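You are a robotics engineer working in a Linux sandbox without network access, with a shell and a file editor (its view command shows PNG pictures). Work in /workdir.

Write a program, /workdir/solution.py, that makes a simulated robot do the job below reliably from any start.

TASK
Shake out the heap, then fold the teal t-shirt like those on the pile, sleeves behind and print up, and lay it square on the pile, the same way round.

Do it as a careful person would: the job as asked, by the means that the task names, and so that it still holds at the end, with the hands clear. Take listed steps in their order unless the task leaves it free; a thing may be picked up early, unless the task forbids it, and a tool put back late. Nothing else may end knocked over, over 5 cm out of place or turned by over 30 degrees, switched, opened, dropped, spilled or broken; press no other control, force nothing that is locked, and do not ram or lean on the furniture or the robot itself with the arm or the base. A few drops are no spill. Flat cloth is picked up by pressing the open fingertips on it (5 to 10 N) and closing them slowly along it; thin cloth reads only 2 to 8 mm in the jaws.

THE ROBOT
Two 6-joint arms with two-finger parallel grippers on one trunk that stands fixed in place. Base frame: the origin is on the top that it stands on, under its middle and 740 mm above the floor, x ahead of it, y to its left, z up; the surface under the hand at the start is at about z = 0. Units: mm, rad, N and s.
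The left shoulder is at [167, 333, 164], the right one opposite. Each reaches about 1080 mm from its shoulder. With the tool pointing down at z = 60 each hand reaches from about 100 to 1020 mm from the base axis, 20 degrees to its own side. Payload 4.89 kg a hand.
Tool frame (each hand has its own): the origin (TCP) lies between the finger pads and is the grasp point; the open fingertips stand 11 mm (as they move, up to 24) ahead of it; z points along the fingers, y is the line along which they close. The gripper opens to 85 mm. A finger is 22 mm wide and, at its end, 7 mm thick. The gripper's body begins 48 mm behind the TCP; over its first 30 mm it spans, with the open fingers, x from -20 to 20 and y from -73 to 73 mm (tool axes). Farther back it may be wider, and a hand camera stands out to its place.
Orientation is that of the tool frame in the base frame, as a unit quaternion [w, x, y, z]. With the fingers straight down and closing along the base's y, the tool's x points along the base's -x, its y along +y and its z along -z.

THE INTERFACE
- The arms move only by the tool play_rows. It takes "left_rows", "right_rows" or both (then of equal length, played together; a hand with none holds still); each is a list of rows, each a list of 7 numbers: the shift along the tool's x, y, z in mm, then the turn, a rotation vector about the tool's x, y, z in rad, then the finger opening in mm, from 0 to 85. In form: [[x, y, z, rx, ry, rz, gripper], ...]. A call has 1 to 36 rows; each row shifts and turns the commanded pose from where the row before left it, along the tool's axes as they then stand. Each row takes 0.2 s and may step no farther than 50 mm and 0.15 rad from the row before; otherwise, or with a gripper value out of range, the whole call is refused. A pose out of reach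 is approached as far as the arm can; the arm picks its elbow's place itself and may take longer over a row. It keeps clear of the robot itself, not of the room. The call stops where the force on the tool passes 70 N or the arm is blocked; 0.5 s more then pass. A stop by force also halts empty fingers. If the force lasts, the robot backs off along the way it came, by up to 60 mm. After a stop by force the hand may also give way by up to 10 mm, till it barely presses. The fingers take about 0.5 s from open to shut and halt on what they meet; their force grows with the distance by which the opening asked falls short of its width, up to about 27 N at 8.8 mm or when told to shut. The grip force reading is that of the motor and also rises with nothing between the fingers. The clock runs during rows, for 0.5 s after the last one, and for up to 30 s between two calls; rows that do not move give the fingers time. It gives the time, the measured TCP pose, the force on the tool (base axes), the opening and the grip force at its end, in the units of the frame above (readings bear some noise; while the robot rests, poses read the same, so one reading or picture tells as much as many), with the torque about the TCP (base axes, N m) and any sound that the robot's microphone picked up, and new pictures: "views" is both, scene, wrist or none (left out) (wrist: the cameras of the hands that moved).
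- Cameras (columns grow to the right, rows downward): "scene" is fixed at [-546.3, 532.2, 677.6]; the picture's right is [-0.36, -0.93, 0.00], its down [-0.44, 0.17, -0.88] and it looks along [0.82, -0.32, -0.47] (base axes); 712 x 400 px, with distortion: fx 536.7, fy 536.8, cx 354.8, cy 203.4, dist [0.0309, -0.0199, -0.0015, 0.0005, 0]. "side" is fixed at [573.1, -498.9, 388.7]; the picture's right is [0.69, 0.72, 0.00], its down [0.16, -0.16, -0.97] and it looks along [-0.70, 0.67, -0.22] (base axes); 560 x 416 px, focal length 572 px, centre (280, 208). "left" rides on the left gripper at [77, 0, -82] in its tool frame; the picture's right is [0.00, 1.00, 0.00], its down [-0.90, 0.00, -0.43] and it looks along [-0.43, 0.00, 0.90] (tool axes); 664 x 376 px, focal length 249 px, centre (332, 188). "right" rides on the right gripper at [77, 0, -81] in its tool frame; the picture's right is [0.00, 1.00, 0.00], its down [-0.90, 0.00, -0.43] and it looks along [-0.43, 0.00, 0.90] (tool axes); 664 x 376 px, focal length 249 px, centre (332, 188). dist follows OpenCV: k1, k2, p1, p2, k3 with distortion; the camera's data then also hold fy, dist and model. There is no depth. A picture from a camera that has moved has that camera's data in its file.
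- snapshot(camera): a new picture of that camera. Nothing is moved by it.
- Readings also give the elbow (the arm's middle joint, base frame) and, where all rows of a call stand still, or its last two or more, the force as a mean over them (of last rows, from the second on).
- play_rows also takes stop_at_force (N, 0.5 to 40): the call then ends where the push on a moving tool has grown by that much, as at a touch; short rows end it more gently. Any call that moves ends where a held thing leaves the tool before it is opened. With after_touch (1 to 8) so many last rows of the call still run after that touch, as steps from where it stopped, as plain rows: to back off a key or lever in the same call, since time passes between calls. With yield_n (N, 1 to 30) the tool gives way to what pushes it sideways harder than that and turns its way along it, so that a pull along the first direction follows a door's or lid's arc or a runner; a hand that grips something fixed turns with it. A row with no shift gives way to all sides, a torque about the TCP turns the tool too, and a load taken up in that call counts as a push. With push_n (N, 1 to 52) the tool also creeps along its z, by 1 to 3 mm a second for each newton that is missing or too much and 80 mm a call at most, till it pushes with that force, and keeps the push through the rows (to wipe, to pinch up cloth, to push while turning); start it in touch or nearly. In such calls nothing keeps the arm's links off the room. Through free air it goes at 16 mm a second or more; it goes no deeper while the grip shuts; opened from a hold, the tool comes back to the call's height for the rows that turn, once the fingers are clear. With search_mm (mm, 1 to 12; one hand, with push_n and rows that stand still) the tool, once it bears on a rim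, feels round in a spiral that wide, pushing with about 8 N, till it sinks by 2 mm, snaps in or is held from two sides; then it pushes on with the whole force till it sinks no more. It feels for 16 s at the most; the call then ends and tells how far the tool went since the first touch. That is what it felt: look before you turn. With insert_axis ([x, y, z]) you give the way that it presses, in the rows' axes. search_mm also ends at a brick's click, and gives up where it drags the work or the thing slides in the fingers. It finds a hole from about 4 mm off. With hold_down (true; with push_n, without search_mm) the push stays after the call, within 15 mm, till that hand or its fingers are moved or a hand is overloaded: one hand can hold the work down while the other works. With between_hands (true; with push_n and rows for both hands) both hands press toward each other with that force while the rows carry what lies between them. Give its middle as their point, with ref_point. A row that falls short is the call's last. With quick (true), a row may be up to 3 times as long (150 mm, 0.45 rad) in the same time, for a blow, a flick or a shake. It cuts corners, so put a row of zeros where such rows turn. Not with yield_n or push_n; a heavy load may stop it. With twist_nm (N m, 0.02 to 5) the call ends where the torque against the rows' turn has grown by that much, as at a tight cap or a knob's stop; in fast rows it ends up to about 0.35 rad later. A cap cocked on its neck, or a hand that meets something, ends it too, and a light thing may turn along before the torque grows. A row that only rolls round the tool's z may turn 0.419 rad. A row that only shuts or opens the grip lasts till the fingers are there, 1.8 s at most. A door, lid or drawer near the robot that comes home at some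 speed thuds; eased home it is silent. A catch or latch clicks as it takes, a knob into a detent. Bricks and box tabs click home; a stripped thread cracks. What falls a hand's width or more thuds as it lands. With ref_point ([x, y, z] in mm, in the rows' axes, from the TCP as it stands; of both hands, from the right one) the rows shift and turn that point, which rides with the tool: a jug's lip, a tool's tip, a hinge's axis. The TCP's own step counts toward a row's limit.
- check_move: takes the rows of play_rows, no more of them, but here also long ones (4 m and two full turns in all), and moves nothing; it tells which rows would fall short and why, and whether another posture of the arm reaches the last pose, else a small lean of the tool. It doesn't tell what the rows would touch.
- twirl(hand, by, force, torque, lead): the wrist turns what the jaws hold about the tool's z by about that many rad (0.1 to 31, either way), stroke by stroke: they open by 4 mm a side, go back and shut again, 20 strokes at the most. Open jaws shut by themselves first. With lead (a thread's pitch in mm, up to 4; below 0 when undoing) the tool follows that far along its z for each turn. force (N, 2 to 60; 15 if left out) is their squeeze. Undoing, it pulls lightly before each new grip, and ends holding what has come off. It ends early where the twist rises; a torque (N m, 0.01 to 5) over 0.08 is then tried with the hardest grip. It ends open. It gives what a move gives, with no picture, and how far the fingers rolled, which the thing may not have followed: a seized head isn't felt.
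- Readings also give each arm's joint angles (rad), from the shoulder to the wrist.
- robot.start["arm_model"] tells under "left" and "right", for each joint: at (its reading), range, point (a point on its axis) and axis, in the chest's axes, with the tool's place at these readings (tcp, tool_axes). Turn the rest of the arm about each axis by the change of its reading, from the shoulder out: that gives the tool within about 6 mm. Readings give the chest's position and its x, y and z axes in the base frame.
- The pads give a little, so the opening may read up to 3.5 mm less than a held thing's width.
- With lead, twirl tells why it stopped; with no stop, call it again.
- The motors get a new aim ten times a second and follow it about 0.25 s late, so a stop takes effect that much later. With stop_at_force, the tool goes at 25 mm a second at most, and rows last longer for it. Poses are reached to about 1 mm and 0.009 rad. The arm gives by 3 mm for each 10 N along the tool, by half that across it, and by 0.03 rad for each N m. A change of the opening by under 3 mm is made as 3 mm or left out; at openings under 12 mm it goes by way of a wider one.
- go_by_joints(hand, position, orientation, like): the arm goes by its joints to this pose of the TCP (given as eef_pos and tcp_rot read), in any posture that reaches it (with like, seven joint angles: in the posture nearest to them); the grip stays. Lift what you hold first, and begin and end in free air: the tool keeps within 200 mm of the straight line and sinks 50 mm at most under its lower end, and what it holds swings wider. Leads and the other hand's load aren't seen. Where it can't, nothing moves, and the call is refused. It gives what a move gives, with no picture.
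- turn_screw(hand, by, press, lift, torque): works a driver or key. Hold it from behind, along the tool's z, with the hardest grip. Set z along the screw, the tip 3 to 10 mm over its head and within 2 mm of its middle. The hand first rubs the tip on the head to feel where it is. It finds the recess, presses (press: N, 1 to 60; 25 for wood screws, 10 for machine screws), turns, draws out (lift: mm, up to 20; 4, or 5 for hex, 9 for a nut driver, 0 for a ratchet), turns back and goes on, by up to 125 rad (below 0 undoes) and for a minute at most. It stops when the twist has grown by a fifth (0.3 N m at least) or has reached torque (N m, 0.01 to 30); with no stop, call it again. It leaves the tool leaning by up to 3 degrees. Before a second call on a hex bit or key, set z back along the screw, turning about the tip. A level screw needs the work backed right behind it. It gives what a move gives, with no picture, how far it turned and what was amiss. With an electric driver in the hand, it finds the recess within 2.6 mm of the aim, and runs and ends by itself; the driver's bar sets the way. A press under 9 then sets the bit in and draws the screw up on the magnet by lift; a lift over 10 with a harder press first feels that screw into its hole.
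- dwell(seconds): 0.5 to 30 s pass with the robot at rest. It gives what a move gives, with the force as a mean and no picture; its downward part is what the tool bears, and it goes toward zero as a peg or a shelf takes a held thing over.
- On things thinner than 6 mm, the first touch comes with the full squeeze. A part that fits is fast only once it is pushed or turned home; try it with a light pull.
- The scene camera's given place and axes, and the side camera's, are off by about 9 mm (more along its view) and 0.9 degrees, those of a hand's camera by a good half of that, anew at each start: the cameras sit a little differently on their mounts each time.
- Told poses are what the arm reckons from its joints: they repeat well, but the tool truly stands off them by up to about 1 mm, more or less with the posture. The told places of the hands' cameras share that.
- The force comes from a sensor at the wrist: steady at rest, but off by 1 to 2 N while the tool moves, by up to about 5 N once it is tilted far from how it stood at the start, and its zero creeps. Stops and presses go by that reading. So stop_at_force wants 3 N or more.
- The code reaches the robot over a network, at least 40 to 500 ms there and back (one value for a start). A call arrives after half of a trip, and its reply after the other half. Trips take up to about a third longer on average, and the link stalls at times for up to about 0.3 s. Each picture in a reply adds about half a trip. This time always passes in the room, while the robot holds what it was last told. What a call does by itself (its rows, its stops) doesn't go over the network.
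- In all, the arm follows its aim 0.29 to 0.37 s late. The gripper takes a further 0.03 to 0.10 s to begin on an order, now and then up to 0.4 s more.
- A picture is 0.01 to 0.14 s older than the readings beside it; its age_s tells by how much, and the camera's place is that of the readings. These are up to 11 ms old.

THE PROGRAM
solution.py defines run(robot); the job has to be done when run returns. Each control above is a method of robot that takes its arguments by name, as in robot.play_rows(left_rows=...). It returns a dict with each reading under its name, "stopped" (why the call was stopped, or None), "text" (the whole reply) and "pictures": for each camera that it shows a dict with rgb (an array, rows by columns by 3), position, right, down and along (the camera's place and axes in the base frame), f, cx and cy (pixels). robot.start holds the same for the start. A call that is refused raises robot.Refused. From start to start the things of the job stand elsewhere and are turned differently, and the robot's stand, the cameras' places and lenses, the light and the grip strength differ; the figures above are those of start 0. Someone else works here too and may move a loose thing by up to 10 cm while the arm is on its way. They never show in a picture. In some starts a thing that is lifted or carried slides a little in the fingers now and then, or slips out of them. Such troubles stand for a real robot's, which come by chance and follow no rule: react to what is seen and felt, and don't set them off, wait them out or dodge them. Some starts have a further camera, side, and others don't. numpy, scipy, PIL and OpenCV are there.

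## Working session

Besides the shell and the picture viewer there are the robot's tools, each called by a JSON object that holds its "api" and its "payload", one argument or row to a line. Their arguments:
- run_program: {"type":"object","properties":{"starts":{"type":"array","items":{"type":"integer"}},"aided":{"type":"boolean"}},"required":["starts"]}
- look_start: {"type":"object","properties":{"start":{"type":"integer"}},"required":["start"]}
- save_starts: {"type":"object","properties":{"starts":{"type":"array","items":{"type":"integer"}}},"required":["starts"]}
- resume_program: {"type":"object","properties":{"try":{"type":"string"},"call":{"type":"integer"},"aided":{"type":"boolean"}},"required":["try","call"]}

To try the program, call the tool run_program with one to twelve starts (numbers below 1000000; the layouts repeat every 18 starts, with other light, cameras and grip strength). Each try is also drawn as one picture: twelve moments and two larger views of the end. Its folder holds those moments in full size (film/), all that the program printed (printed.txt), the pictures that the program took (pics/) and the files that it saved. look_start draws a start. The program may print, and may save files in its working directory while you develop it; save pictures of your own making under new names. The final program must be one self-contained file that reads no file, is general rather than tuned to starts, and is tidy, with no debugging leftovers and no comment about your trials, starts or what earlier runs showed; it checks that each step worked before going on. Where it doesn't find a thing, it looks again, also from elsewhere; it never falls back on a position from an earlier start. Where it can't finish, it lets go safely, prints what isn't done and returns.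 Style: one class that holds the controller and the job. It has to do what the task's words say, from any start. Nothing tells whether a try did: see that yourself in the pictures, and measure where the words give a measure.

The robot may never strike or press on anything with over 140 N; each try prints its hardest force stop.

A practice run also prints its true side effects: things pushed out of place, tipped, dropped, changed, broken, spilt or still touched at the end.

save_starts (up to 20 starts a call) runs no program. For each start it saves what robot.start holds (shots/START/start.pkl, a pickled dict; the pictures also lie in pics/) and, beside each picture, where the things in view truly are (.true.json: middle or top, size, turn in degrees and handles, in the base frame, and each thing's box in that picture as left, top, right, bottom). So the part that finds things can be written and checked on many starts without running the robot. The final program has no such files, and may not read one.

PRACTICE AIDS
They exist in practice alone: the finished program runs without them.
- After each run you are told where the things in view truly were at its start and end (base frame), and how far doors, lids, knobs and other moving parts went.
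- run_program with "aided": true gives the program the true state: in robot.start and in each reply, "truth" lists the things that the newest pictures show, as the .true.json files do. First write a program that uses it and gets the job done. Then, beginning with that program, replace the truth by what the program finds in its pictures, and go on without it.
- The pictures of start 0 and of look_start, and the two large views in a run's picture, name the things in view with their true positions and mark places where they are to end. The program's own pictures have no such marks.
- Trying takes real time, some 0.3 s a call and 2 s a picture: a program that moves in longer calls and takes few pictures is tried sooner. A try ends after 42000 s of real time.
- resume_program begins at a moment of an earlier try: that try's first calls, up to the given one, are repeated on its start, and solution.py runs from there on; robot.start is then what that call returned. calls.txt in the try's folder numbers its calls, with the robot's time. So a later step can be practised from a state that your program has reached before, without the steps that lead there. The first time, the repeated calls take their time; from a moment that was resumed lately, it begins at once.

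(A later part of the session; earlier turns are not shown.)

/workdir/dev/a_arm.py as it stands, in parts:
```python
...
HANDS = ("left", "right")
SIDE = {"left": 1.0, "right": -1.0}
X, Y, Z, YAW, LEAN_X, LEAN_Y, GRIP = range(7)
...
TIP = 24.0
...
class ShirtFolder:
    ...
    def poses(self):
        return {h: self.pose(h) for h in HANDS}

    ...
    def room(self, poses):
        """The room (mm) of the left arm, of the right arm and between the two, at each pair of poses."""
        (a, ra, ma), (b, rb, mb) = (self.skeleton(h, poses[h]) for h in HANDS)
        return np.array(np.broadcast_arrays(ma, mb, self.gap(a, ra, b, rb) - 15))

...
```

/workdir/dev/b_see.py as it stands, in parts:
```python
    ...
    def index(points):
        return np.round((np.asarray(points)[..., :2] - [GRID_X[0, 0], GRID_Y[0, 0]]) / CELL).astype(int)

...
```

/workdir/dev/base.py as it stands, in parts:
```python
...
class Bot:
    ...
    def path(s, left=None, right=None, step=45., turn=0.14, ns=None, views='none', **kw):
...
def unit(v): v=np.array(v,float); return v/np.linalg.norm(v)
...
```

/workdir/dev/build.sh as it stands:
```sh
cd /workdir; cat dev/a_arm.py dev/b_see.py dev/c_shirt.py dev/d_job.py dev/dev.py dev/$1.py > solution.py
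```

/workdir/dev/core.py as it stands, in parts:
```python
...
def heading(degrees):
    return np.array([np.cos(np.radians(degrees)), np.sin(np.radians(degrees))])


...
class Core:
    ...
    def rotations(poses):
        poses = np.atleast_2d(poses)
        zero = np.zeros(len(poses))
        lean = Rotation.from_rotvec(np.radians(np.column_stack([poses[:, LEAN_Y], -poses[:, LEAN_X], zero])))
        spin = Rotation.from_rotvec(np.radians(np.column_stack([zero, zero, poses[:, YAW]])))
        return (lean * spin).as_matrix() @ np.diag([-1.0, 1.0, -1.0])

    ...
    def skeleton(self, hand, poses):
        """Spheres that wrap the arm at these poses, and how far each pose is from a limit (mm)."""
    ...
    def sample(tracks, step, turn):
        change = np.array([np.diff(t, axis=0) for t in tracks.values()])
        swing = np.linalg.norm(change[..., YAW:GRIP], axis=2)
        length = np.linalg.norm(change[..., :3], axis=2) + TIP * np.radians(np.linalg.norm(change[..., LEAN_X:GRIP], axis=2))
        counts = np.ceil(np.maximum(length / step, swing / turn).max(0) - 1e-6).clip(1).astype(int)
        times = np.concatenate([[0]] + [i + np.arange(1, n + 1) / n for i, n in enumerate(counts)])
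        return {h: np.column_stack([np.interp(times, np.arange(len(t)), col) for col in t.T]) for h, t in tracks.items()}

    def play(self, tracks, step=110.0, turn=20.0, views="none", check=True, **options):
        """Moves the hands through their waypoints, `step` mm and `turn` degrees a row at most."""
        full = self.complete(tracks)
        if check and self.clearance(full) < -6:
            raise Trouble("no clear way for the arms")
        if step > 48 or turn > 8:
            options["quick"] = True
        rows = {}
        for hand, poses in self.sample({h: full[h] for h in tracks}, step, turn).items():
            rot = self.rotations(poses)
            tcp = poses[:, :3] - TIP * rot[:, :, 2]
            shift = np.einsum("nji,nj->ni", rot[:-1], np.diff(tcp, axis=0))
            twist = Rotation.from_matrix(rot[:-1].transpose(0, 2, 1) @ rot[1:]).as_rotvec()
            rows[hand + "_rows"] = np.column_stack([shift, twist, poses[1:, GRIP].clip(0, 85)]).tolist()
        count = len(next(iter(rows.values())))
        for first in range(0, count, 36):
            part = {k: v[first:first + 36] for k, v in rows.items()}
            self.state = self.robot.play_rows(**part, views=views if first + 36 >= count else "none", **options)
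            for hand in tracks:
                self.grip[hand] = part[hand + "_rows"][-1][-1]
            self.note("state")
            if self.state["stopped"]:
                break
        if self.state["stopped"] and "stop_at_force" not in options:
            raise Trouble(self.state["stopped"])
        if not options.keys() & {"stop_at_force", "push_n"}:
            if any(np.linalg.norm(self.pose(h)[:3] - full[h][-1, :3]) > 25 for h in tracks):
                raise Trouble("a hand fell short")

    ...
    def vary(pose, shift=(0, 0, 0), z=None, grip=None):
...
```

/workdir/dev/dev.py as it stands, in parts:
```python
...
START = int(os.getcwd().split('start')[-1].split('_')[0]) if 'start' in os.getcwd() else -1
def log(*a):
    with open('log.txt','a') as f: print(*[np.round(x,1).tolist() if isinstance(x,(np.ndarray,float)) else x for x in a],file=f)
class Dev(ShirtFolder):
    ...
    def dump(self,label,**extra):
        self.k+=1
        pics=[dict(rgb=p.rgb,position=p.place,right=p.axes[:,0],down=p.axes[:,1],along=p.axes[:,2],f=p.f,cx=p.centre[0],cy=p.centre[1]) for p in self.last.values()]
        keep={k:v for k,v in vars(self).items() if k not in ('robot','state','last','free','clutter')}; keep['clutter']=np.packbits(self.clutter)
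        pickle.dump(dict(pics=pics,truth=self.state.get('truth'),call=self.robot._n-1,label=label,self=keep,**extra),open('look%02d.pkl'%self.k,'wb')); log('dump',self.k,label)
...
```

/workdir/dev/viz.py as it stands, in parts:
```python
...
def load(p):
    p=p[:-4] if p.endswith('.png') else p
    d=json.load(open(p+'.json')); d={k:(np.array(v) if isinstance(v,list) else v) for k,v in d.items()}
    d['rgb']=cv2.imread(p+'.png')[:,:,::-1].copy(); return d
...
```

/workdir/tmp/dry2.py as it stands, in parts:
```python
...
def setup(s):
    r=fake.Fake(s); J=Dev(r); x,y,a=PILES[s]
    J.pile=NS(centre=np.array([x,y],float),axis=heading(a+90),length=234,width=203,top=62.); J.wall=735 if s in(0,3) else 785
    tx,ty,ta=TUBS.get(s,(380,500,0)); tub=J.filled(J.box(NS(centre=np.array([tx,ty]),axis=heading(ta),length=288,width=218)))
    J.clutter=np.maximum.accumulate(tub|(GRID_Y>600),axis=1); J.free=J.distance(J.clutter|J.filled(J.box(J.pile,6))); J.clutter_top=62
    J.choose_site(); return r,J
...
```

View /workdir/tmp/a.png

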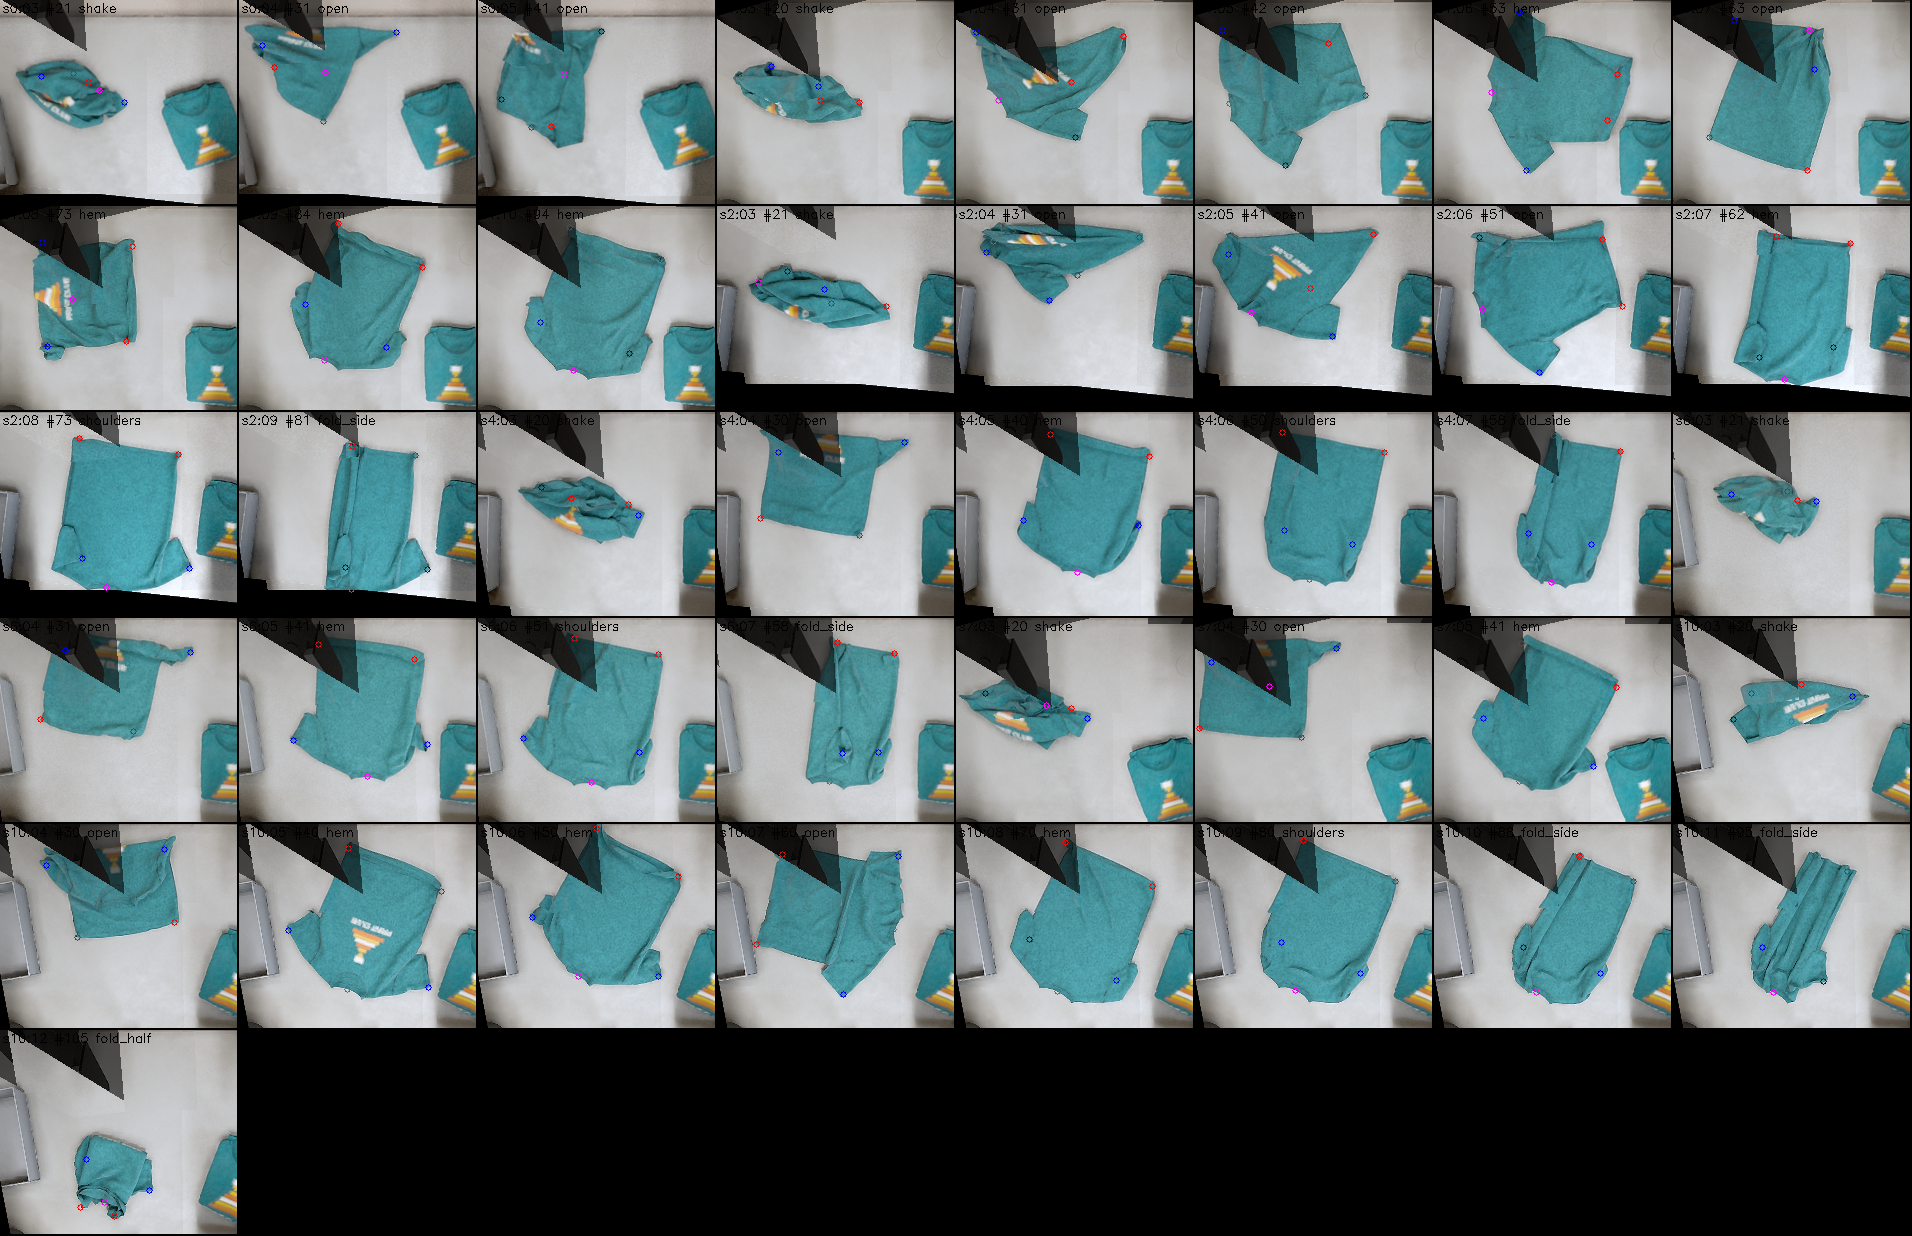

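```bash
cd /workdir; sed -n '/>> fold_side/,$p' runs/011_start5/log.txt | cut -c1-190; sed -n '/>> fold_half/,$p' runs/011_start11/log.txt | cut -c1-190
```

```text
>> fold_side
PINCH ('left', [311, 242, 0, -61, 0, 0, 36]) ('right', [680, 182, 0, 87, 0, 0, 32])
#61 t=151.7 w=1858  l:[312,242,22,-61,0,0] F[0.3,-0.5,0.2] g35.6 r:[680,183,25,87,0,0] F[-0.2,-0.2,0.2] g32.5
   T [[707,188,13],[668,-152,5],[308,-187,4],[356,234,7]] [217,50,2] 0.9 23.0
#62 t=153.6 w=1884 stopped in row 5 (left hand): the force on the tool changed  l:[312,241,2,-61,0,0] F[0.7,0.0,2.8] g35.9 r:[681,182,2,87,0,0] F[0.2,0.5,1.2] g32.5
   T [[708,187,2],[668,-152,5],[308,-187,4],[356,233,3]] [217,50,2] 0.9 23.0
#63 t=154.7 w=1900 stopped in row 1 (left hand): the force on the tool changed  l:[312,241,2,-61,0,0] F[0.6,0.5,2.9] g35.9 r:[681,182,3,87,0,0] F[0.0,0.2,0.6] g32.5
   T [[708,187,2],[668,-152,5],[308,-187,4],[355,233,3]] [217,50,2] 0.9 23.0
#64 t=156.4 w=1930  l:[313,240,3,-61,0,0] F[2.3,0.7,7.1] g3.6 r:[682,184,2,87,0,0] F[-0.3,-1.2,6.0] g3.1
   T [[693,190,2],[674,-148,5],[306,-187,4],[347,228,1]] [223,57,2] 0.9 22.0
#65 t=159.1 w=1978  l:[300,56,11,-61,2,35] F[1.6,0.7,4.4] g3.6 r:[676,82,11,87,1,35] F[-0.6,1.1,4.8] g2.9
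   T [[689,88,14],[674,-148,5],[306,-187,4],[299,95,14]] [220,52,2] 0.7 37.0
#66 t=160.8 w=2008  l:[299,36,56,-61,2,35] F[0.1,-1.0,1.0] g29.6 r:[675,62,54,87,1,35] F[0.5,0.3,0.7] g28.9
   T [[697,71,19],[675,-151,5],[307,-188,4],[308,96,16]] [215,46,2] 0.7 35.0
#67 t=162.9 w=2013  l:[451,193,489,0,-9,0] F[0.3,-0.1,-0.3] g85.3 r:[450,-88,491,0,-9,0] F[0.0,1.1,0.3] g85.3
   T [[697,71,19],[675,-151,5],[307,-188,4],[308,96,16]] [215,46,2] 0.7 35.0
#68 t=165.2 w=2015  l:[490,-18,420,0,-18,-14] F[0.4,0.7,-0.7] g85.3 r:[491,-346,420,0,-18,0] F[-0.6,1.2,0.0] g85.3
   T [[697,71,19],[675,-151,5],[307,-188,4],[308,96,16]] [215,46,2] 0.7 35.0
dump 8 fold_side
LOOK area 126088.0 open 0.7 ink 0
edges [-152.2, 78.0] [-237.0, 81.6] [-167.5, 89.0] [-174.3, 92.0] [-176.1, 84.5]
>> fold_side
PINCH ('right', [317, -175, 0, 76, 3, 12, 36]) ('left', [649, -132, 0, -93, 1, 12, 32])
#69 t=168.5 w=2018  l:[647,-132,24,-93,0,12] F[0.8,0.2,0.4] g32.0 r:[315,-175,25,76,3,12] F[0.6,0.5,0.3] g35.9
   T [[697,71,19],[675,-151,5],[307,-188,4],[308,96,16]] [215,46,2] 0.7 35.0
#70 t=170.5 w=2041 stopped in row 5 (left hand): the force on the tool changed  l:[649,-133,4,-93,1,12] F[0.9,-0.5,2.4] g32.0 r:[317,-175,2,76,3,12] F[0.3,-0.2,1.5] g35.9
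   T [[697,71,19],[675,-156,2],[309,-186,1],[308,96,16]] [215,46,2] 0.7 35.0
#71 t=172.2 w=2079  l:[650,-133,4,-93,1,12] F[1.4,1.2,6.4] g3.1 r:[319,-173,3,76,3,11] F[1.1,-0.3,6.1] g3.6
   T [[698,72,19],[664,-154,1],[316,-182,6],[311,94,16]] [220,41,2] 0.7 37.0
#72 t=174.9 w=2168  l:[655,-17,11,-92,-2,-35] F[1.3,-0.1,2.9] g3.1 r:[324,55,14,76,-2,-36] F[-2.0,-2.2,12.1] g3.6
   T [[698,73,19],[666,-28,10],[322,52,23],[311,103,15]] [221,45,2] 0.5 37.0
#73 t=176.7 w=2203  l:[656,3,55,-92,-2,-35] F[0.6,0.8,-1.7] g29.1 r:[324,74,56,76,-2,-35] F[-1.8,1.0,-1.5] g29.6
   T [[695,69,19],[656,-38,20],[327,71,46],[309,117,16]] [215,60,2] 0.5 53.0
#74 t=178.8 w=2210  l:[451,193,491,0,-9,0] F[0.4,0.7,-0.4] g85.3 r:[451,-88,490,0,-9,0] F[-0.6,0.8,0.4] g85.3
   T [[695,69,19],[656,-38,20],[327,71,46],[309,117,15]] [215,60,2] 0.5 53.0
#75 t=181.1 w=2212  l:[491,-17,418,0,-18,-14] F[1.0,0.4,-0.6] g85.3 r:[491,-346,421,0,-18,-1] F[-0.5,0.5,0.6] g85.3
   T [[695,69,19],[656,-38,20],[327,71,46],[309,117,15]] [215,60,2] 0.5 53.0
dump 9 fold_side
LOOK area 83604.0 open 0.5 ink 0
edges [-72.1, 94.1] [-78.7, 93.7] [-83.4, 95.0] [-88.6, 94.0] [-80.1, 86.2]
>> fold_half
PINCH ('right', [681, -42, 0, 132, 0, 0, 52]) ('left', [682, 94, 0, 42, -9, -8, 52])
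#76 t=184.6 w=2221  l:[681,93,22,42,-9,-8] F[0.4,0.2,0.1] g52.5 r:[680,-42,21,132,0,0] F[0.3,0.9,0.2] g52.0
   T [[695,69,19],[656,-38,20],[327,71,46],[309,117,15]] [215,60,2] 0.5 53.0
#77 t=186.3 w=2242  l:[683,94,-1,42,-9,-8] F[0.5,0.0,1.6] g52.5 r:[682,-43,-3,132,0,0] F[0.6,1.0,2.6] g52.0
   T [[695,76,8],[657,-37,20],[327,71,46],[309,117,15]] [215,60,2] 0.5 53.0
#78 t=188.0 w=2272  l:[684,95,2,42,-9,-8] F[-0.5,1.2,9.1] g8.8 r:[681,-42,0,132,0,0] F[1.3,-0.1,7.2] g3.1
   T [[683,90,9],[658,-25,25],[332,72,45],[315,118,15]] [220,63,2] 0.4 53.0
#79 t=192.3 w=2356  l:[238,123,19,42,37,1] F[1.8,-1.1,4.2] g5.2 r:[231,-23,19,129,30,2] F[1.2,0.2,-0.2] g3.1
   T [[232,119,21],[221,-7,9],[291,75,31],[297,120,11]] [208,67,2] 0.2 46.0
#80 t=194.1 w=2396  l:[218,125,63,45,37,2] F[0.5,-1.6,-0.7] g31.2 r:[211,-23,64,128,27,2] F[0.7,-0.4,-1.9] g29.1
   T [[185,91,14],[223,-6,15],[293,75,33],[298,120,11]] [208,68,2] 0.2 90.0
#81 t=197.2 w=2434  l:[450,190,490,0,-9,0] F[0.4,0.3,0.1] g85.3 r:[451,-87,490,0,-9,0] F[-0.6,0.7,0.0] g84.8
   T [[190,126,4],[223,-6,16],[295,77,34],[298,121,10]] [208,68,2] 0.2 56.0
#82 t=198.7 w=2436  l:[489,-19,420,0,-18,-14] F[0.9,0.7,-0.3] g85.3 r:[489,-348,420,0,-18,1] F[-0.5,1.1,-0.1] g84.8
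   T [[190,126,4],[223,-6,16],[295,77,34],[298,121,10]] [208,68,2] 0.2 56.0
dump 10 fold_half
LOOK area 40580.0 open 0.2 ink 0
>> put_on_pile
PINCH ('right', [248, -10, 0, 42, 18, 16, 52]) ('left', [254, 123, 0, -48, 8, -9, 52])
#83 t=201.9 w=2462  l:[254,121,21,-47,8,-9] F[0.9,-0.6,0.1] g52.0 r:[246,-14,20,43,18,16] F[1.1,-0.6,0.0] g52.0
   T [[190,126,3],[223,-5,12],[295,77,34],[298,121,10]] [208,68,2] 0.2 52.0
#84 t=203.5 w=2497 stopped in row 5 (right hand): the force on the tool changed l:[255,122,8,-47,8,-9] F[0.2,0.2,0.0] g52.0 r:[247,-12,10,42,17,16] F[1.6,-0.8,2.5] g52.0
   T [[191,128,5],[224,-4,5],[294,77,33],[297,120,9]] [208,69,2] 0.2 44.0
#85 t=204.7 w=2522 stopped in row 2 (right hand): the force on the tool changed l:[255,122,5,-48,8,-9] F[0.8,-0.8,2.3] g52.0 r:[247,-12,9,42,18,16] F[1.3,-0.2,3.7] g52.5
   T [[191,129,4],[226,-5,4],[294,77,33],[297,120,8]] [209,68,2] 0.2 43.0
#86 t=206.4 w=2567  l:[255,119,8,-48,8,-9] F[-1.8,-3.7,9.1] g9.1 r:[248,-10,12,43,18,17] F[-1.0,2.2,10.2] g4.7
   T [[204,134,3],[240,-14,4],[295,72,37],[290,109,8]] [228,72,2] 0.2 50.0
#87 t=209.3 w=2627  l:[354,-76,289,-46,-30,-1] F[0.5,-3.3,-0.9] g8.1 r:[349,-222,291,43,-28,3] F[-0.7,5.3,0.6] g4.4
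   T [[309,-58,302],[314,-252,219],[323,-155,29],[376,-86,249]] [327,-35,223] 0.1 320.0
#88 t=211.0 w=2653  l:[237,-275,289,-43,-40,0] F[0.7,-3.6,-1.1] g8.1 r:[237,-421,292,39,-40,0] F[-1.2,6.3,1.1] g4.4
   T [[195,-261,310],[197,-457,225],[177,-347,22],[253,-283,244]] [213,-230,223] 0.1 323.0
#89 t=213.5 w=2702  l:[435,-276,82,-42,-38,-1] F[-2.3,-4.7,2.7] g8.1 r:[437,-423,81,33,-34,5] F[-2.5,6.1,2.1] g4.7
   T [[391,-253,108],[364,-452,83],[196,-343,10],[410,-289,70]] [360,-231,62] 0.3 115.0
#90 t=216.3 w=2732  l:[456,-275,124,-46,-36,-6] F[0.5,1.1,-0.4] g34.1 r:[457,-422,126,22,-38,10] F[-1.0,1.2,1.0] g30.7
   T [[397,-249,113],[359,-451,74],[196,-343,10],[408,-289,72]] [353,-238,49] 0.3 123.0
#91 t=218.7 w=2734  l:[489,-16,330,0,-18,-20] F[0.5,0.7,-1.1] g84.8 r:[466,-347,331,0,-18,0] F[-0.7,0.7,0.4] g85.3
   T [[397,-249,113],[359,-451,74],[196,-343,10],[408,-289,72]] [353,-238,49] 0.3 123.0
dump 11 end
>> fold_half
PINCH ('right', [613, -86, 0, -19, -11, 4, 46]) ('left', [670, 77, 0, -19, -11, 4, 46])
#66 t=168.5 w=2077  l:[670,73,23,-19,-11,3] F[0.2,0.4,0.4] g46.4 r:[614,-90,22,-19,-11,3] F[-0.1,-0.2,0.6] g46.4
   T [[679,38,18],[635,-46,15],[339,160,41],[327,86,18]] [220,167,2] 0.5 48.0
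#67 t=170.4 w=2105 stopped in row 5 (left hand): the force on the tool changed  l:[670,75,7,-19,-11,3] F[0.1,-0.2,3.0] g46.8 r:[614,-88,4,-19,-11,4] F[-0.1,-0.6,1.5] g46.4
   T [[677,39,5],[634,-45,14],[339,160,41],[327,86,18]] [220,167,2] 0.5 48.0
#68 t=171.9 w=2129 stopped in row 2 (right hand): the force on the tool changed l:[670,76,8,-19,-11,4] F[0.1,-0.3,1.6] g46.8 r:[615,-86,3,-19,-11,4] F[-0.6,-1.5,3.0] g46.8
   T [[677,39,6],[634,-44,14],[339,160,41],[327,86,18]] [220,167,2] 0.5 48.0
#69 t=173.8 w=2162  l:[671,74,8,-19,-11,3] F[-2.0,-1.4,7.2] g3.6 r:[616,-86,6,-19,-11,4] F[-0.1,2.5,6.6] g3.6
   T [[684,57,6],[635,-63,13],[345,163,38],[328,85,18]] [220,167,2] 0.5 46.0
#70 t=178.2 w=2249  l:[254,224,21,-19,2,1] F[-0.6,-3.2,2.0] g3.2 r:[196,56,22,-7,14,-12] F[1.3,4.2,0.2] g3.6
   T [[265,207,25],[205,83,34],[321,178,13],[304,89,15]] [213,178,2] 0.2 45.0
#71 t=180.9 w=2294  l:[236,231,65,-19,2,1] F[0.5,0.3,0.1] g29.2 r:[176,61,66,-6,13,-12] F[-0.4,1.1,-0.9] g29.6
   T [[194,223,16],[186,103,39],[320,177,14],[305,89,15]] [212,173,2] 0.2 45.0
#72 t=183.0 w=2300  l:[450,296,489,0,-9,0] F[0.0,0.3,-0.1] g85.2 r:[448,13,491,0,-9,0] F[-0.3,-0.7,0.0] g84.8
   T [[194,223,16],[186,103,39],[320,177,14],[305,89,15]] [212,173,2] 0.2 45.0
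#73 t=184.8 w=2302  l:[408,54,421,0,-18,-14] F[-0.2,0.1,-0.9] g85.2 r:[409,-275,421,0,-18,0] F[0.1,-0.3,0.3] g84.8
   T [[194,223,16],[186,103,39],[320,177,14],[305,89,15]] [212,173,2] 0.2 45.0
#74 t=186.8 w=2304  l:[339,345,490,0,-24,0] F[0.4,0.1,-0.5] g85.2 r:[340,-35,488,0,-24,0] F[0.0,-0.8,0.4] g84.8
   T [[194,223,16],[186,103,39],[320,177,14],[305,89,15]] [212,173,2] 0.2 45.0
#75 t=188.6 w=2305  l:[408,54,419,0,-18,-13] F[-0.6,-0.2,-1.0] g85.2 r:[409,-275,420,0,-18,0] F[-0.6,-0.5,0.2] g84.8
   T [[194,223,16],[186,103,39],[320,177,14],[305,89,15]] [212,173,2] 0.2 45.0
dump 9 fold_half
LOOK area 42604.0 open 0.2 ink 0
>> put_on_pile
PINCH ('right', [212, 47, 0, -19, 11, -4, 46]) ('left', [268, 232, 0, -19, 0, 0, 46])
#76 t=191.0 w=2312  l:[268,229,20,-19,0,0] F[0.4,-0.2,0.2] g46.0 r:[212,44,21,-19,11,-5] F[-0.2,0.2,0.1] g45.6
   T [[195,223,18],[188,104,40],[320,177,14],[305,89,15]] [212,173,2] 0.2 40.0
#77 t=192.8 w=2349 stopped in row 5 (left hand): the force on the tool changed  l:[268,231,7,-19,0,0] F[-0.3,-0.5,4.2] g46.4 r:[212,46,8,-19,11,-4] F[-0.5,0.2,0.5] g46.0
   T [[197,226,18],[189,103,40],[320,178,13],[304,89,15]] [212,173,2] 0.2 40.0
#78 t=194.0 w=2382 stopped in row 2 (right hand): the force on the tool changed l:[268,230,8,-19,0,0] F[-0.1,0.0,2.7] g46.0 r:[212,46,7,-19,11,-4] F[-0.8,-0.2,2.4] g46.0
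   T [[197,226,18],[190,102,39],[320,178,13],[304,89,15]] [212,173,2] 0.2 40.0
#79 t=195.8 w=2437  l:[269,229,8,-19,0,-1] F[-2.1,-4.1,7.0] g3.6 r:[214,47,7,-19,12,-3] F[0.3,4.9,7.2] g3.2
   T [[209,236,24],[208,89,32],[322,181,12],[304,91,15]] [214,178,2] 0.2 40.0
#80 t=198.9 w=2519  l:[315,9,283,-10,-32,-1] F[-0.3,-2.7,-0.6] g3.2 r:[287,-185,285,-10,-30,-1] F[0.2,2.2,0.6] g3.2
   T [[275,-25,317],[286,-131,300],[332,-36,216],[278,-49,138]] [248,40,221] 0.2 317.0
#81 t=200.7 w=2552  l:[157,-180,282,-1,-40,-1] F[0.4,-2.1,-0.6] g2.9 r:[161,-374,284,-2,-40,-1] F[0.4,1.2,0.8] g3.2
   T [[124,-216,318],[156,-322,301],[185,-221,218],[169,-235,131]] [113,-156,209] 0.2 318.0
#82 t=203.3 w=2609  l:[349,-175,85,-1,-40,-1] F[-1.2,-2.7,0.9] g2.9 r:[352,-372,82,-1,-40,-1] F[-0.4,1.0,1.1] g3.2
   T [[362,-209,101],[349,-322,103],[305,-212,93],[215,-213,98]] [285,-140,51] 0.2 122.0
#83 t=205.3 w=2642  l:[369,-175,129,-1,-40,0] F[0.0,0.2,-0.6] g28.9 r:[372,-372,128,-1,-40,-1] F[0.0,-1.3,1.0] g29.2
   T [[374,-233,87],[350,-308,78],[304,-205,101],[210,-212,91]] [264,-143,10] 0.2 121.0
#84 t=207.1 w=2665  l:[408,56,329,0,-18,-20] F[-0.7,-0.5,-0.8] g85.2 r:[382,-274,330,0,-18,0] F[-0.1,-0.6,0.8] g85.2
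   T [[373,-232,87],[350,-308,78],[304,-205,101],[210,-212,91]] [264,-140,10] 0.2 121.0
dump 10 end
```

```bash
cd /workdir
cp solution.py tmp/solution_011.py; cat > solution.py <<'EOF'
import time, os
def run(robot):
    t=time.time()
    for i in range(4): robot.snapshot(camera='left')
    r=robot.check_move(left_rows=[[0,-300,0,0,0,0,85],[0,-250,0,0,0,0,85],[0,-250,0,0,0,0,85]],right_rows=[[0,0,0,0,0,0,85]]*3)
    print(os.getcwd(), round(t%10000), round(time.time()%10000), list(robot.start.keys())[:3], 'arm_model' in robot.start)
    print(r.keys() if hasattr(r,'keys') else type(r)); print(r['text'][:600])
EOF
```

```text
(no output)
```

{"api": "resume_program", "payload": {
  "try": "011_start5",
  "call": 6,
  "aided": true
}}

```text
start 5: the program ran to its end; ended at 15 s after 5 calls; force stops 0; side effects: none; picture: runs/012_start5/film.png
truly, at the start (base frame, mm): teal t-shirt middle [176.0, 40.0, 35.0], its own corners (two of the hem, then the upper outer ends) [[257.0, 35.0, 2.0], [181.0, 17.0, 1.0], [159.0, 138.0, 1.0], [237.0, -33.0, 3.0]], the middle of its top edge [85.0, 93.0, 2.0], 17% lying open; washing tub middle [337.0, 472.0, 30.0], turned 9.0 degrees; folded teal t-shirt middle [372.0, -346.0, 52.0], turned -90.0 degrees; folded teal t-shirt middle [384.0, -346.0, 31.0], turned -89.0 degrees; folded teal t-shirt middle [375.0, -343.0, 10.0], turned -91.0 degrees
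truly, at the end (base frame, mm): teal t-shirt middle [176.0, 40.0, 35.0], its own corners (two of the hem, then the upper outer ends) [[257.0, 35.0, 2.0], [181.0, 17.0, 1.0], [159.0, 138.0, 1.0], [237.0, -33.0, 3.0]], the middle of its top edge [85.0, 93.0, 2.0], 17% lying open
/workdir/runs/012_start5 4305 4308 ['stopped', 'text', 'time_s'] True
dict_keys(['stopped', 'text', 'left hand would fall short', 'truth', 'pictures'])
left hand would fall short: row 2, 3 (row 2: joint 3 at its end (1 is at the shoulder); short by 157.0 mm and 0.0 rad; no clear posture reaches the last pose from here)
```

{"api": "resume_program", "payload": {
  "try": "011_start11",
  "call": 6,
  "aided": true
}}

```text
start 11: the program ran to its end; ended at 16 s after 5 calls; force stops 0; side effects: none; picture: runs/013_start11/film.png
truly, at the start (base frame, mm): teal t-shirt middle [176.0, 140.0, 35.0], its own corners (two of the hem, then the upper outer ends) [[257.0, 135.0, 2.0], [181.0, 117.0, 1.0], [159.0, 238.0, 1.0], [237.0, 67.0, 3.0]], the middle of its top edge [85.0, 193.0, 2.0], 17% lying open; washing tub middle [409.0, 612.0, 30.0], turned 0.0 degrees; folded teal t-shirt middle [290.0, -273.0, 52.0], turned -90.0 degrees; folded teal t-shirt middle [302.0, -273.0, 31.0], turned -89.0 degrees
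truly, at the end (base frame, mm): teal t-shirt middle [176.0, 140.0, 35.0], its own corners (two of the hem, then the upper outer ends) [[257.0, 135.0, 2.0], [181.0, 117.0, 1.0], [159.0, 238.0, 1.0], [237.0, 67.0, 3.0]], the middle of its top edge [85.0, 193.0, 2.0], 17% lying open
/workdir/runs/013_start11 4353 4355 ['stopped', 'text', 'time_s'] True
dict_keys(['stopped', 'text', 'left hand would fall short', 'truth', 'pictures'])
left hand would fall short: row 2, 3 (row 2: joint 3 at its end (1 is at the shoulder); short by 159.0 mm and 0.0 rad; no clear posture reaches the last pose from here)
```

```bash
cd /workdir; cat > dev/x2.py <<'EOF'
def rows_of(J,poses):
    rot=J.rotations(poses); tcp=poses[:,:3]-TIP*rot[:,:,2]
    shift=np.einsum("nji,nj->ni",rot[:-1],np.diff(tcp,axis=0)); twist=Rotation.from_matrix(rot[:-1].transpose(0,2,1)@rot[1:]).as_rotvec()
    return np.column_stack([shift,twist,poses[1:,GRIP].clip(0,85)]).tolist()
def run(robot):
    J=Dev(robot); J.wall=2000; J.shelf=2000; g=np.random.default_rng(START); out=[]
    J.play({h:[[450,330*SIDE[h],330,-20*SIDE[h],0,0,85]] for h in HANDS},check=False); now=J.poses()
    while len(out)<330:
        c=np.array([g.uniform(200,680),g.uniform(-300,300)]); d=heading(g.uniform(-10,190)); z=g.choice([10,60,150,300,500]); op=g.choice([0,0,40,85])
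        ln=g.normal(size=2)*20
        a={h:np.array([*(c+SIDE[h]*d*260),z+20,g.uniform(-130,130)-25*SIDE[h],*(ln+g.normal(size=2)*9),op]) for h in HANDS}
        b={h:J.vary(a[h],-SIDE[h]*d*245) for h in HANDS}
        if len(out)%4==3:
            h=g.choice(HANDS); o=HANDS[1-HANDS.index(h)]; a[o]=b[o]=now[o]+[0,200*SIDE[o],0,0,0,0,0]
            b[h]=J.vary(a[h],(*(J.base[h]-a[h][:2])*0.8,0)) if g.random()<.6 else J.vary(a[h],(*unit(a[h][:2]-J.base[h])*450,0))
        T={h:np.array([now[h],(now[h]+a[h])/2,a[h]]) for h in HANDS}
        if J.room(J.sample(T,45,12)).min()<12: continue
        T={h:np.vstack([T[h][:2],np.linspace(a[h],b[h],35)]) for h in HANDS}
        try: r=robot.check_move(**{h+'_rows':rows_of(J,T[h]) for h in HANDS})
        except robot.Refused as e: log(str(e)); out.append(None); continue
        out.append((T,r['text']))
    pickle.dump(out,open('cm.pkl','wb'))
EOF
sh dev/build.sh x2
```

```text
(no output)
```

{"api": "run_program", "payload": {
  "starts": [1,2,4],
  "aided": true
}}

```text
start 1: the program ran to its end; ended at 25 s after 331 calls; force stops 0; side effects: none; picture: runs/014_start1/film.png
truly, at the start (base frame, mm): teal t-shirt middle [194.0, 160.0, 35.0], its own corners (two of the hem, then the upper outer ends) [[113.0, 165.0, 2.0], [189.0, 183.0, 1.0], [211.0, 62.0, 1.0], [133.0, 233.0, 3.0]], the middle of its top edge [285.0, 107.0, 2.0], 17% lying open; washing tub middle [329.0, 591.0, 30.0], turned -1.0 degrees; folded teal t-shirt middle [270.0, -270.0, 52.0], turned -92.0 degrees; folded teal t-shirt middle [279.0, -273.0, 31.0], turned -91.0 degrees
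truly, at the end (base frame, mm): teal t-shirt middle [194.0, 160.0, 35.0], its own corners (two of the hem, then the upper outer ends) [[113.0, 165.0, 2.0], [189.0, 183.0, 1.0], [211.0, 62.0, 1.0], [133.0, 233.0, 3.0]], the middle of its top edge [285.0, 107.0, 2.0], 17% lying open; folded teal t-shirt middle [270.0, -270.0, 52.0], turned -92.0 degrees; folded teal t-shirt middle [279.0, -273.0, 31.0], turned -91.0 degrees; folded teal t-shirt middle [273.0, -269.0, 10.0], turned -94.0 degrees; washing tub middle [329.0, 591.0, 30.0], turned -1.0 degrees

start 2: the program ran to its end; ended at 39 s after 331 calls; force stops 0; side effects: none; picture: runs/014_start2/film.png
truly, at the start (base frame, mm): teal t-shirt middle [194.0, 60.0, 35.0], its own corners (two of the hem, then the upper outer ends) [[113.0, 65.0, 2.0], [189.0, 83.0, 1.0], [211.0, -38.0, 1.0], [133.0, 133.0, 3.0]], the middle of its top edge [285.0, 7.0, 2.0], 17% lying open; boxed spool middle [660.0, 852.0, 315.0], turned 0.0 degrees; boxed spool middle [490.0, 850.0, 315.0], turned 0.0 degrees; boxed spool middle [405.0, 857.0, 315.0], turned 0.0 degrees; folded teal t-shirt middle [429.0, -318.0, 52.0], turned -101.0 degrees; folded teal t-shirt middle [438.0, -329.0, 31.0], turned -99.0 degrees; washing tub middle [394.0, 498.0, 30.0], turned -7.0 degrees; boxed spool middle [320.0, 853.0, 315.0], turned 0.0 degrees; folded teal t-shirt middle [433.0, -323.0, 10.0], turned -102.0 degrees
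truly, at the end (base frame, mm): teal t-shirt middle [194.0, 60.0, 35.0], its own corners (two of the hem, then the upper outer ends) [[113.0, 65.0, 2.0], [189.0, 83.0, 1.0], [211.0, -38.0, 1.0], [133.0, 133.0, 3.0]], the middle of its top edge [285.0, 7.0, 2.0], 17% lying open; folded teal t-shirt middle [429.0, -318.0, 52.0], turned -101.0 degrees; folded teal t-shirt middle [433.0, -323.0, 10.0], turned -102.0 degrees; washing tub middle [394.0, 498.0, 30.0], turned -7.0 degrees

start 4: the program ran to its end; ended at 49 s after 331 calls; force stops 0; side effects: none; picture: runs/014_start4/film.png
truly, at the start (base frame, mm): teal t-shirt middle [176.0, 40.0, 35.0], its own corners (two of the hem, then the upper outer ends) [[257.0, 35.0, 2.0], [181.0, 17.0, 1.0], [159.0, 138.0, 1.0], [237.0, -33.0, 3.0]], the middle of its top edge [85.0, 93.0, 2.0], 17% lying open; folded teal t-shirt middle [344.0, -334.0, 52.0], turned -94.0 degrees; washing tub middle [364.0, 486.0, 30.0], turned -1.0 degrees; folded teal t-shirt middle [353.0, -339.0, 31.0], turned -93.0 degrees; folded teal t-shirt middle [347.0, -335.0, 10.0], turned -96.0 degrees
truly, at the end (base frame, mm): teal t-shirt middle [176.0, 40.0, 35.0], its own corners (two of the hem, then the upper outer ends) [[257.0, 35.0, 2.0], [181.0, 17.0, 1.0], [159.0, 138.0, 1.0], [237.0, -33.0, 3.0]], the middle of its top edge [85.0, 93.0, 2.0], 17% lying open; folded teal t-shirt middle [344.0, -334.0, 52.0], turned -94.0 degrees; folded teal t-shirt middle [353.0, -339.0, 31.0], turned -93.0 degrees; folded teal t-shirt middle [347.0, -335.0, 10.0], turned -96.0 degrees; washing tub middle [364.0, 486.0, 30.0], turned -1.0 degrees
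```

```bash
cd /workdir; cat > tmp/cm.py <<'EOF'
import sys,pickle,glob,re,collections,numpy as np
sys.path.insert(0,'/workdir/tmp'); sys.argv=['x']; from dry2 import *
r,J=setup(1); J.wall=J.shelf=3000; J.free[:]=999
D=[d for f in glob.glob('/workdir/runs/014*/cm.pkl') for d in pickle.load(open(f,'rb')) if d]
print(len(D)); C=collections.defaultdict(list); B=[]
for T,t in D:
    ms=[(int(m[1]),m[0],re.sub(r'; short.*','',m[2])) for m in re.findall(r'(left|right) hand would fall short: .*?\(row (\d+): ([^\n]*)',t)]
    room=J.room(T)
    if not ms: C['ok'].append(room[:,2:].min(1)); continue
    k,h,why=min(ms)
    if k<=2: C['early '+why].append(room[:,k]); continue
    C[why].append([room[HANDS.index(h),k],room[2,k],room[2,k-1]])
    if 'other arm' in why: B.append({h:T[h][k] for h in HANDS})
for k,v in C.items():
    v=np.array(v); print(k,len(v)); print(np.percentile(v,[0,5,25,50,75,95,100],axis=0).round().T)
P={h:np.array([b[h] for b in B]) for h in HANDS}
(a,ra,_),(b,rb,_)=(J.skeleton(h,P[h]) for h in HANDS)
G=np.linalg.norm(a[:,:,None]-b[:,None],axis=-1)-ra[:,None]-rb
g=G.reshape(len(G),-1); ij=np.array(np.unravel_index(g.argmin(1),G.shape[1:])).T; m=g.min(1)
S=collections.defaultdict(list)
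for (i,j),x in zip(ij,m): S[(min(i,j),max(i,j))].append(round(x))
for k in sorted(S): print(tuple(map(int,k)),len(S[k]),np.percentile(S[k],[0,50,100]),end=' | ')
pickle.dump(P,open('/workdir/tmp/cmP.pkl','wb'))
EOF
python3 tmp/cm.py
```

```text
990
ok 509
[[ -97.    9.   40.   68.   86.  105.  110.]
 [ -47.    6.   36.   65.   84.  106.  110.]
 [-102.  -92.  -80.  -68.  -51.  300.  438.]]
the arm would meet the other arm 214
[[  2.  32.  59.  77. 102. 108. 110.]
 [-77. -64. -48. -30. -23. -11.  22.]
 [-77. -65. -40. -19. -12.   0.  27.]]
the arm would meet the robot's body 94
[[-53. -34. -20. -10.   7.  26.  35.]
 [ 26. 190. 286. 373. 409. 427. 434.]
 [ 34. 196. 310. 368. 406. 424. 435.]]
joint 3 at its end (1 is at the shoulder) 137
[[-27. -24. -19. -16. -14. -12. -10.]
 [-99. -77.  -7. 120. 349. 435. 439.]
 [-99. -71.   4. 131. 348. 435. 439.]]
the arm can't take that pose from this posture 19
[[-60. -58. -52. -49. -47. -45. -45.]
 [203. 205. 229. 291. 361. 414. 422.]
 [202. 208. 241. 301. 355. 403. 403.]]
early the arm would meet the robot's body 9
[[ 14.  15.  21.  55.  61.  73.  77.]
 [ 30.  35.  43.  62.  79.  95. 105.]
 [ 42.  95. 214. 248. 313. 378. 408.]]
joint 6 at its end (1 is at the shoulder) 6
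[[-49. -49. -45. -42. -34. -30. -30.]
 [208. 212. 225. 227. 261. 300. 309.]
 [204. 208. 223. 242. 271. 340. 361.]]
early the arm would meet the other arm 2
[[ 65.  66.  69.  72.  76.  78.  79.]
 [ 47.  51.  63.  79.  95. 107. 110.]
 [ 22.  23.  23.  24.  25.  26.  26.]]
(0, 4) 2 [-12.  -10.5  -9. ] | (2, 2) 9 [-45. -33. -22.] | (2, 3) 11 [-40. -31. -13.] | (2, 4) 8 [-53. -22. -19.] | (2, 6) 2 [-30. -22. -14.] | (2, 27) 1 [25. 25. 25.] | (3, 3) 7 [-44. -33. -21.] | (3, 4) 13 [-55. -37.  -5.] | (3, 6) 7 [-34. -26.  -9.] | (3, 11) 1 [8. 8. 8.] | (3, 27) 1 [26. 26. 26.] | (4, 4) 5 [-43. -28. -17.] | (4, 5) 4 [-43.  -37.5 -36. ] | (4, 6) 24 [-62. -44.  -9.] | (4, 7) 4 [-45.  -24.5  -1. ] | (4, 8) 1 [-19. -19. -19.] | (4, 11) 1 [-22. -22. -22.] | (4, 27) 1 [-11. -11. -11.] | (5, 5) 1 [-37. -37. -37.] | (5, 6) 3 [-57. -54. -43.] | (5, 7) 1 [-29. -29. -29.] | (6, 6) 13 [-35. -26. -14.] | (6, 7) 1 [2. 2. 2.] | (6, 8) 1 [0. 0. 0.] | (6, 9) 1 [15. 15. 15.] | (6, 11) 1 [11. 11. 11.] | (6, 27) 1 [16. 16. 16.] | (7, 7) 2 [-16.  -14.5 -13. ] | (7, 8) 1 [-6. -6. -6.] | (7, 9) 3 [-1.  0.  7.] | (7, 10) 3 [-9. -8. -7.] | (7, 11) 3 [-11.  -2.  -1.] | (8, 8) 1 [-11. -11. -11.] | (8, 9) 8 [-16.   -8.5  -1. ] | (8, 10) 7 [-18. -11.  -7.] | (8, 11) 2 [-14.   -9.5  -5. ] | (9, 9) 10 [-12.  -9.  -3.] | (9, 10) 15 [-15. -10.   0.] | (9, 11) 31 [-15.  -4.   9.] | (9, 21) 1 [37. 37. 37.] | (9, 22) 1 [24. 24. 24.] | (9, 23) 1 [2. 2. 2.] | 
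```

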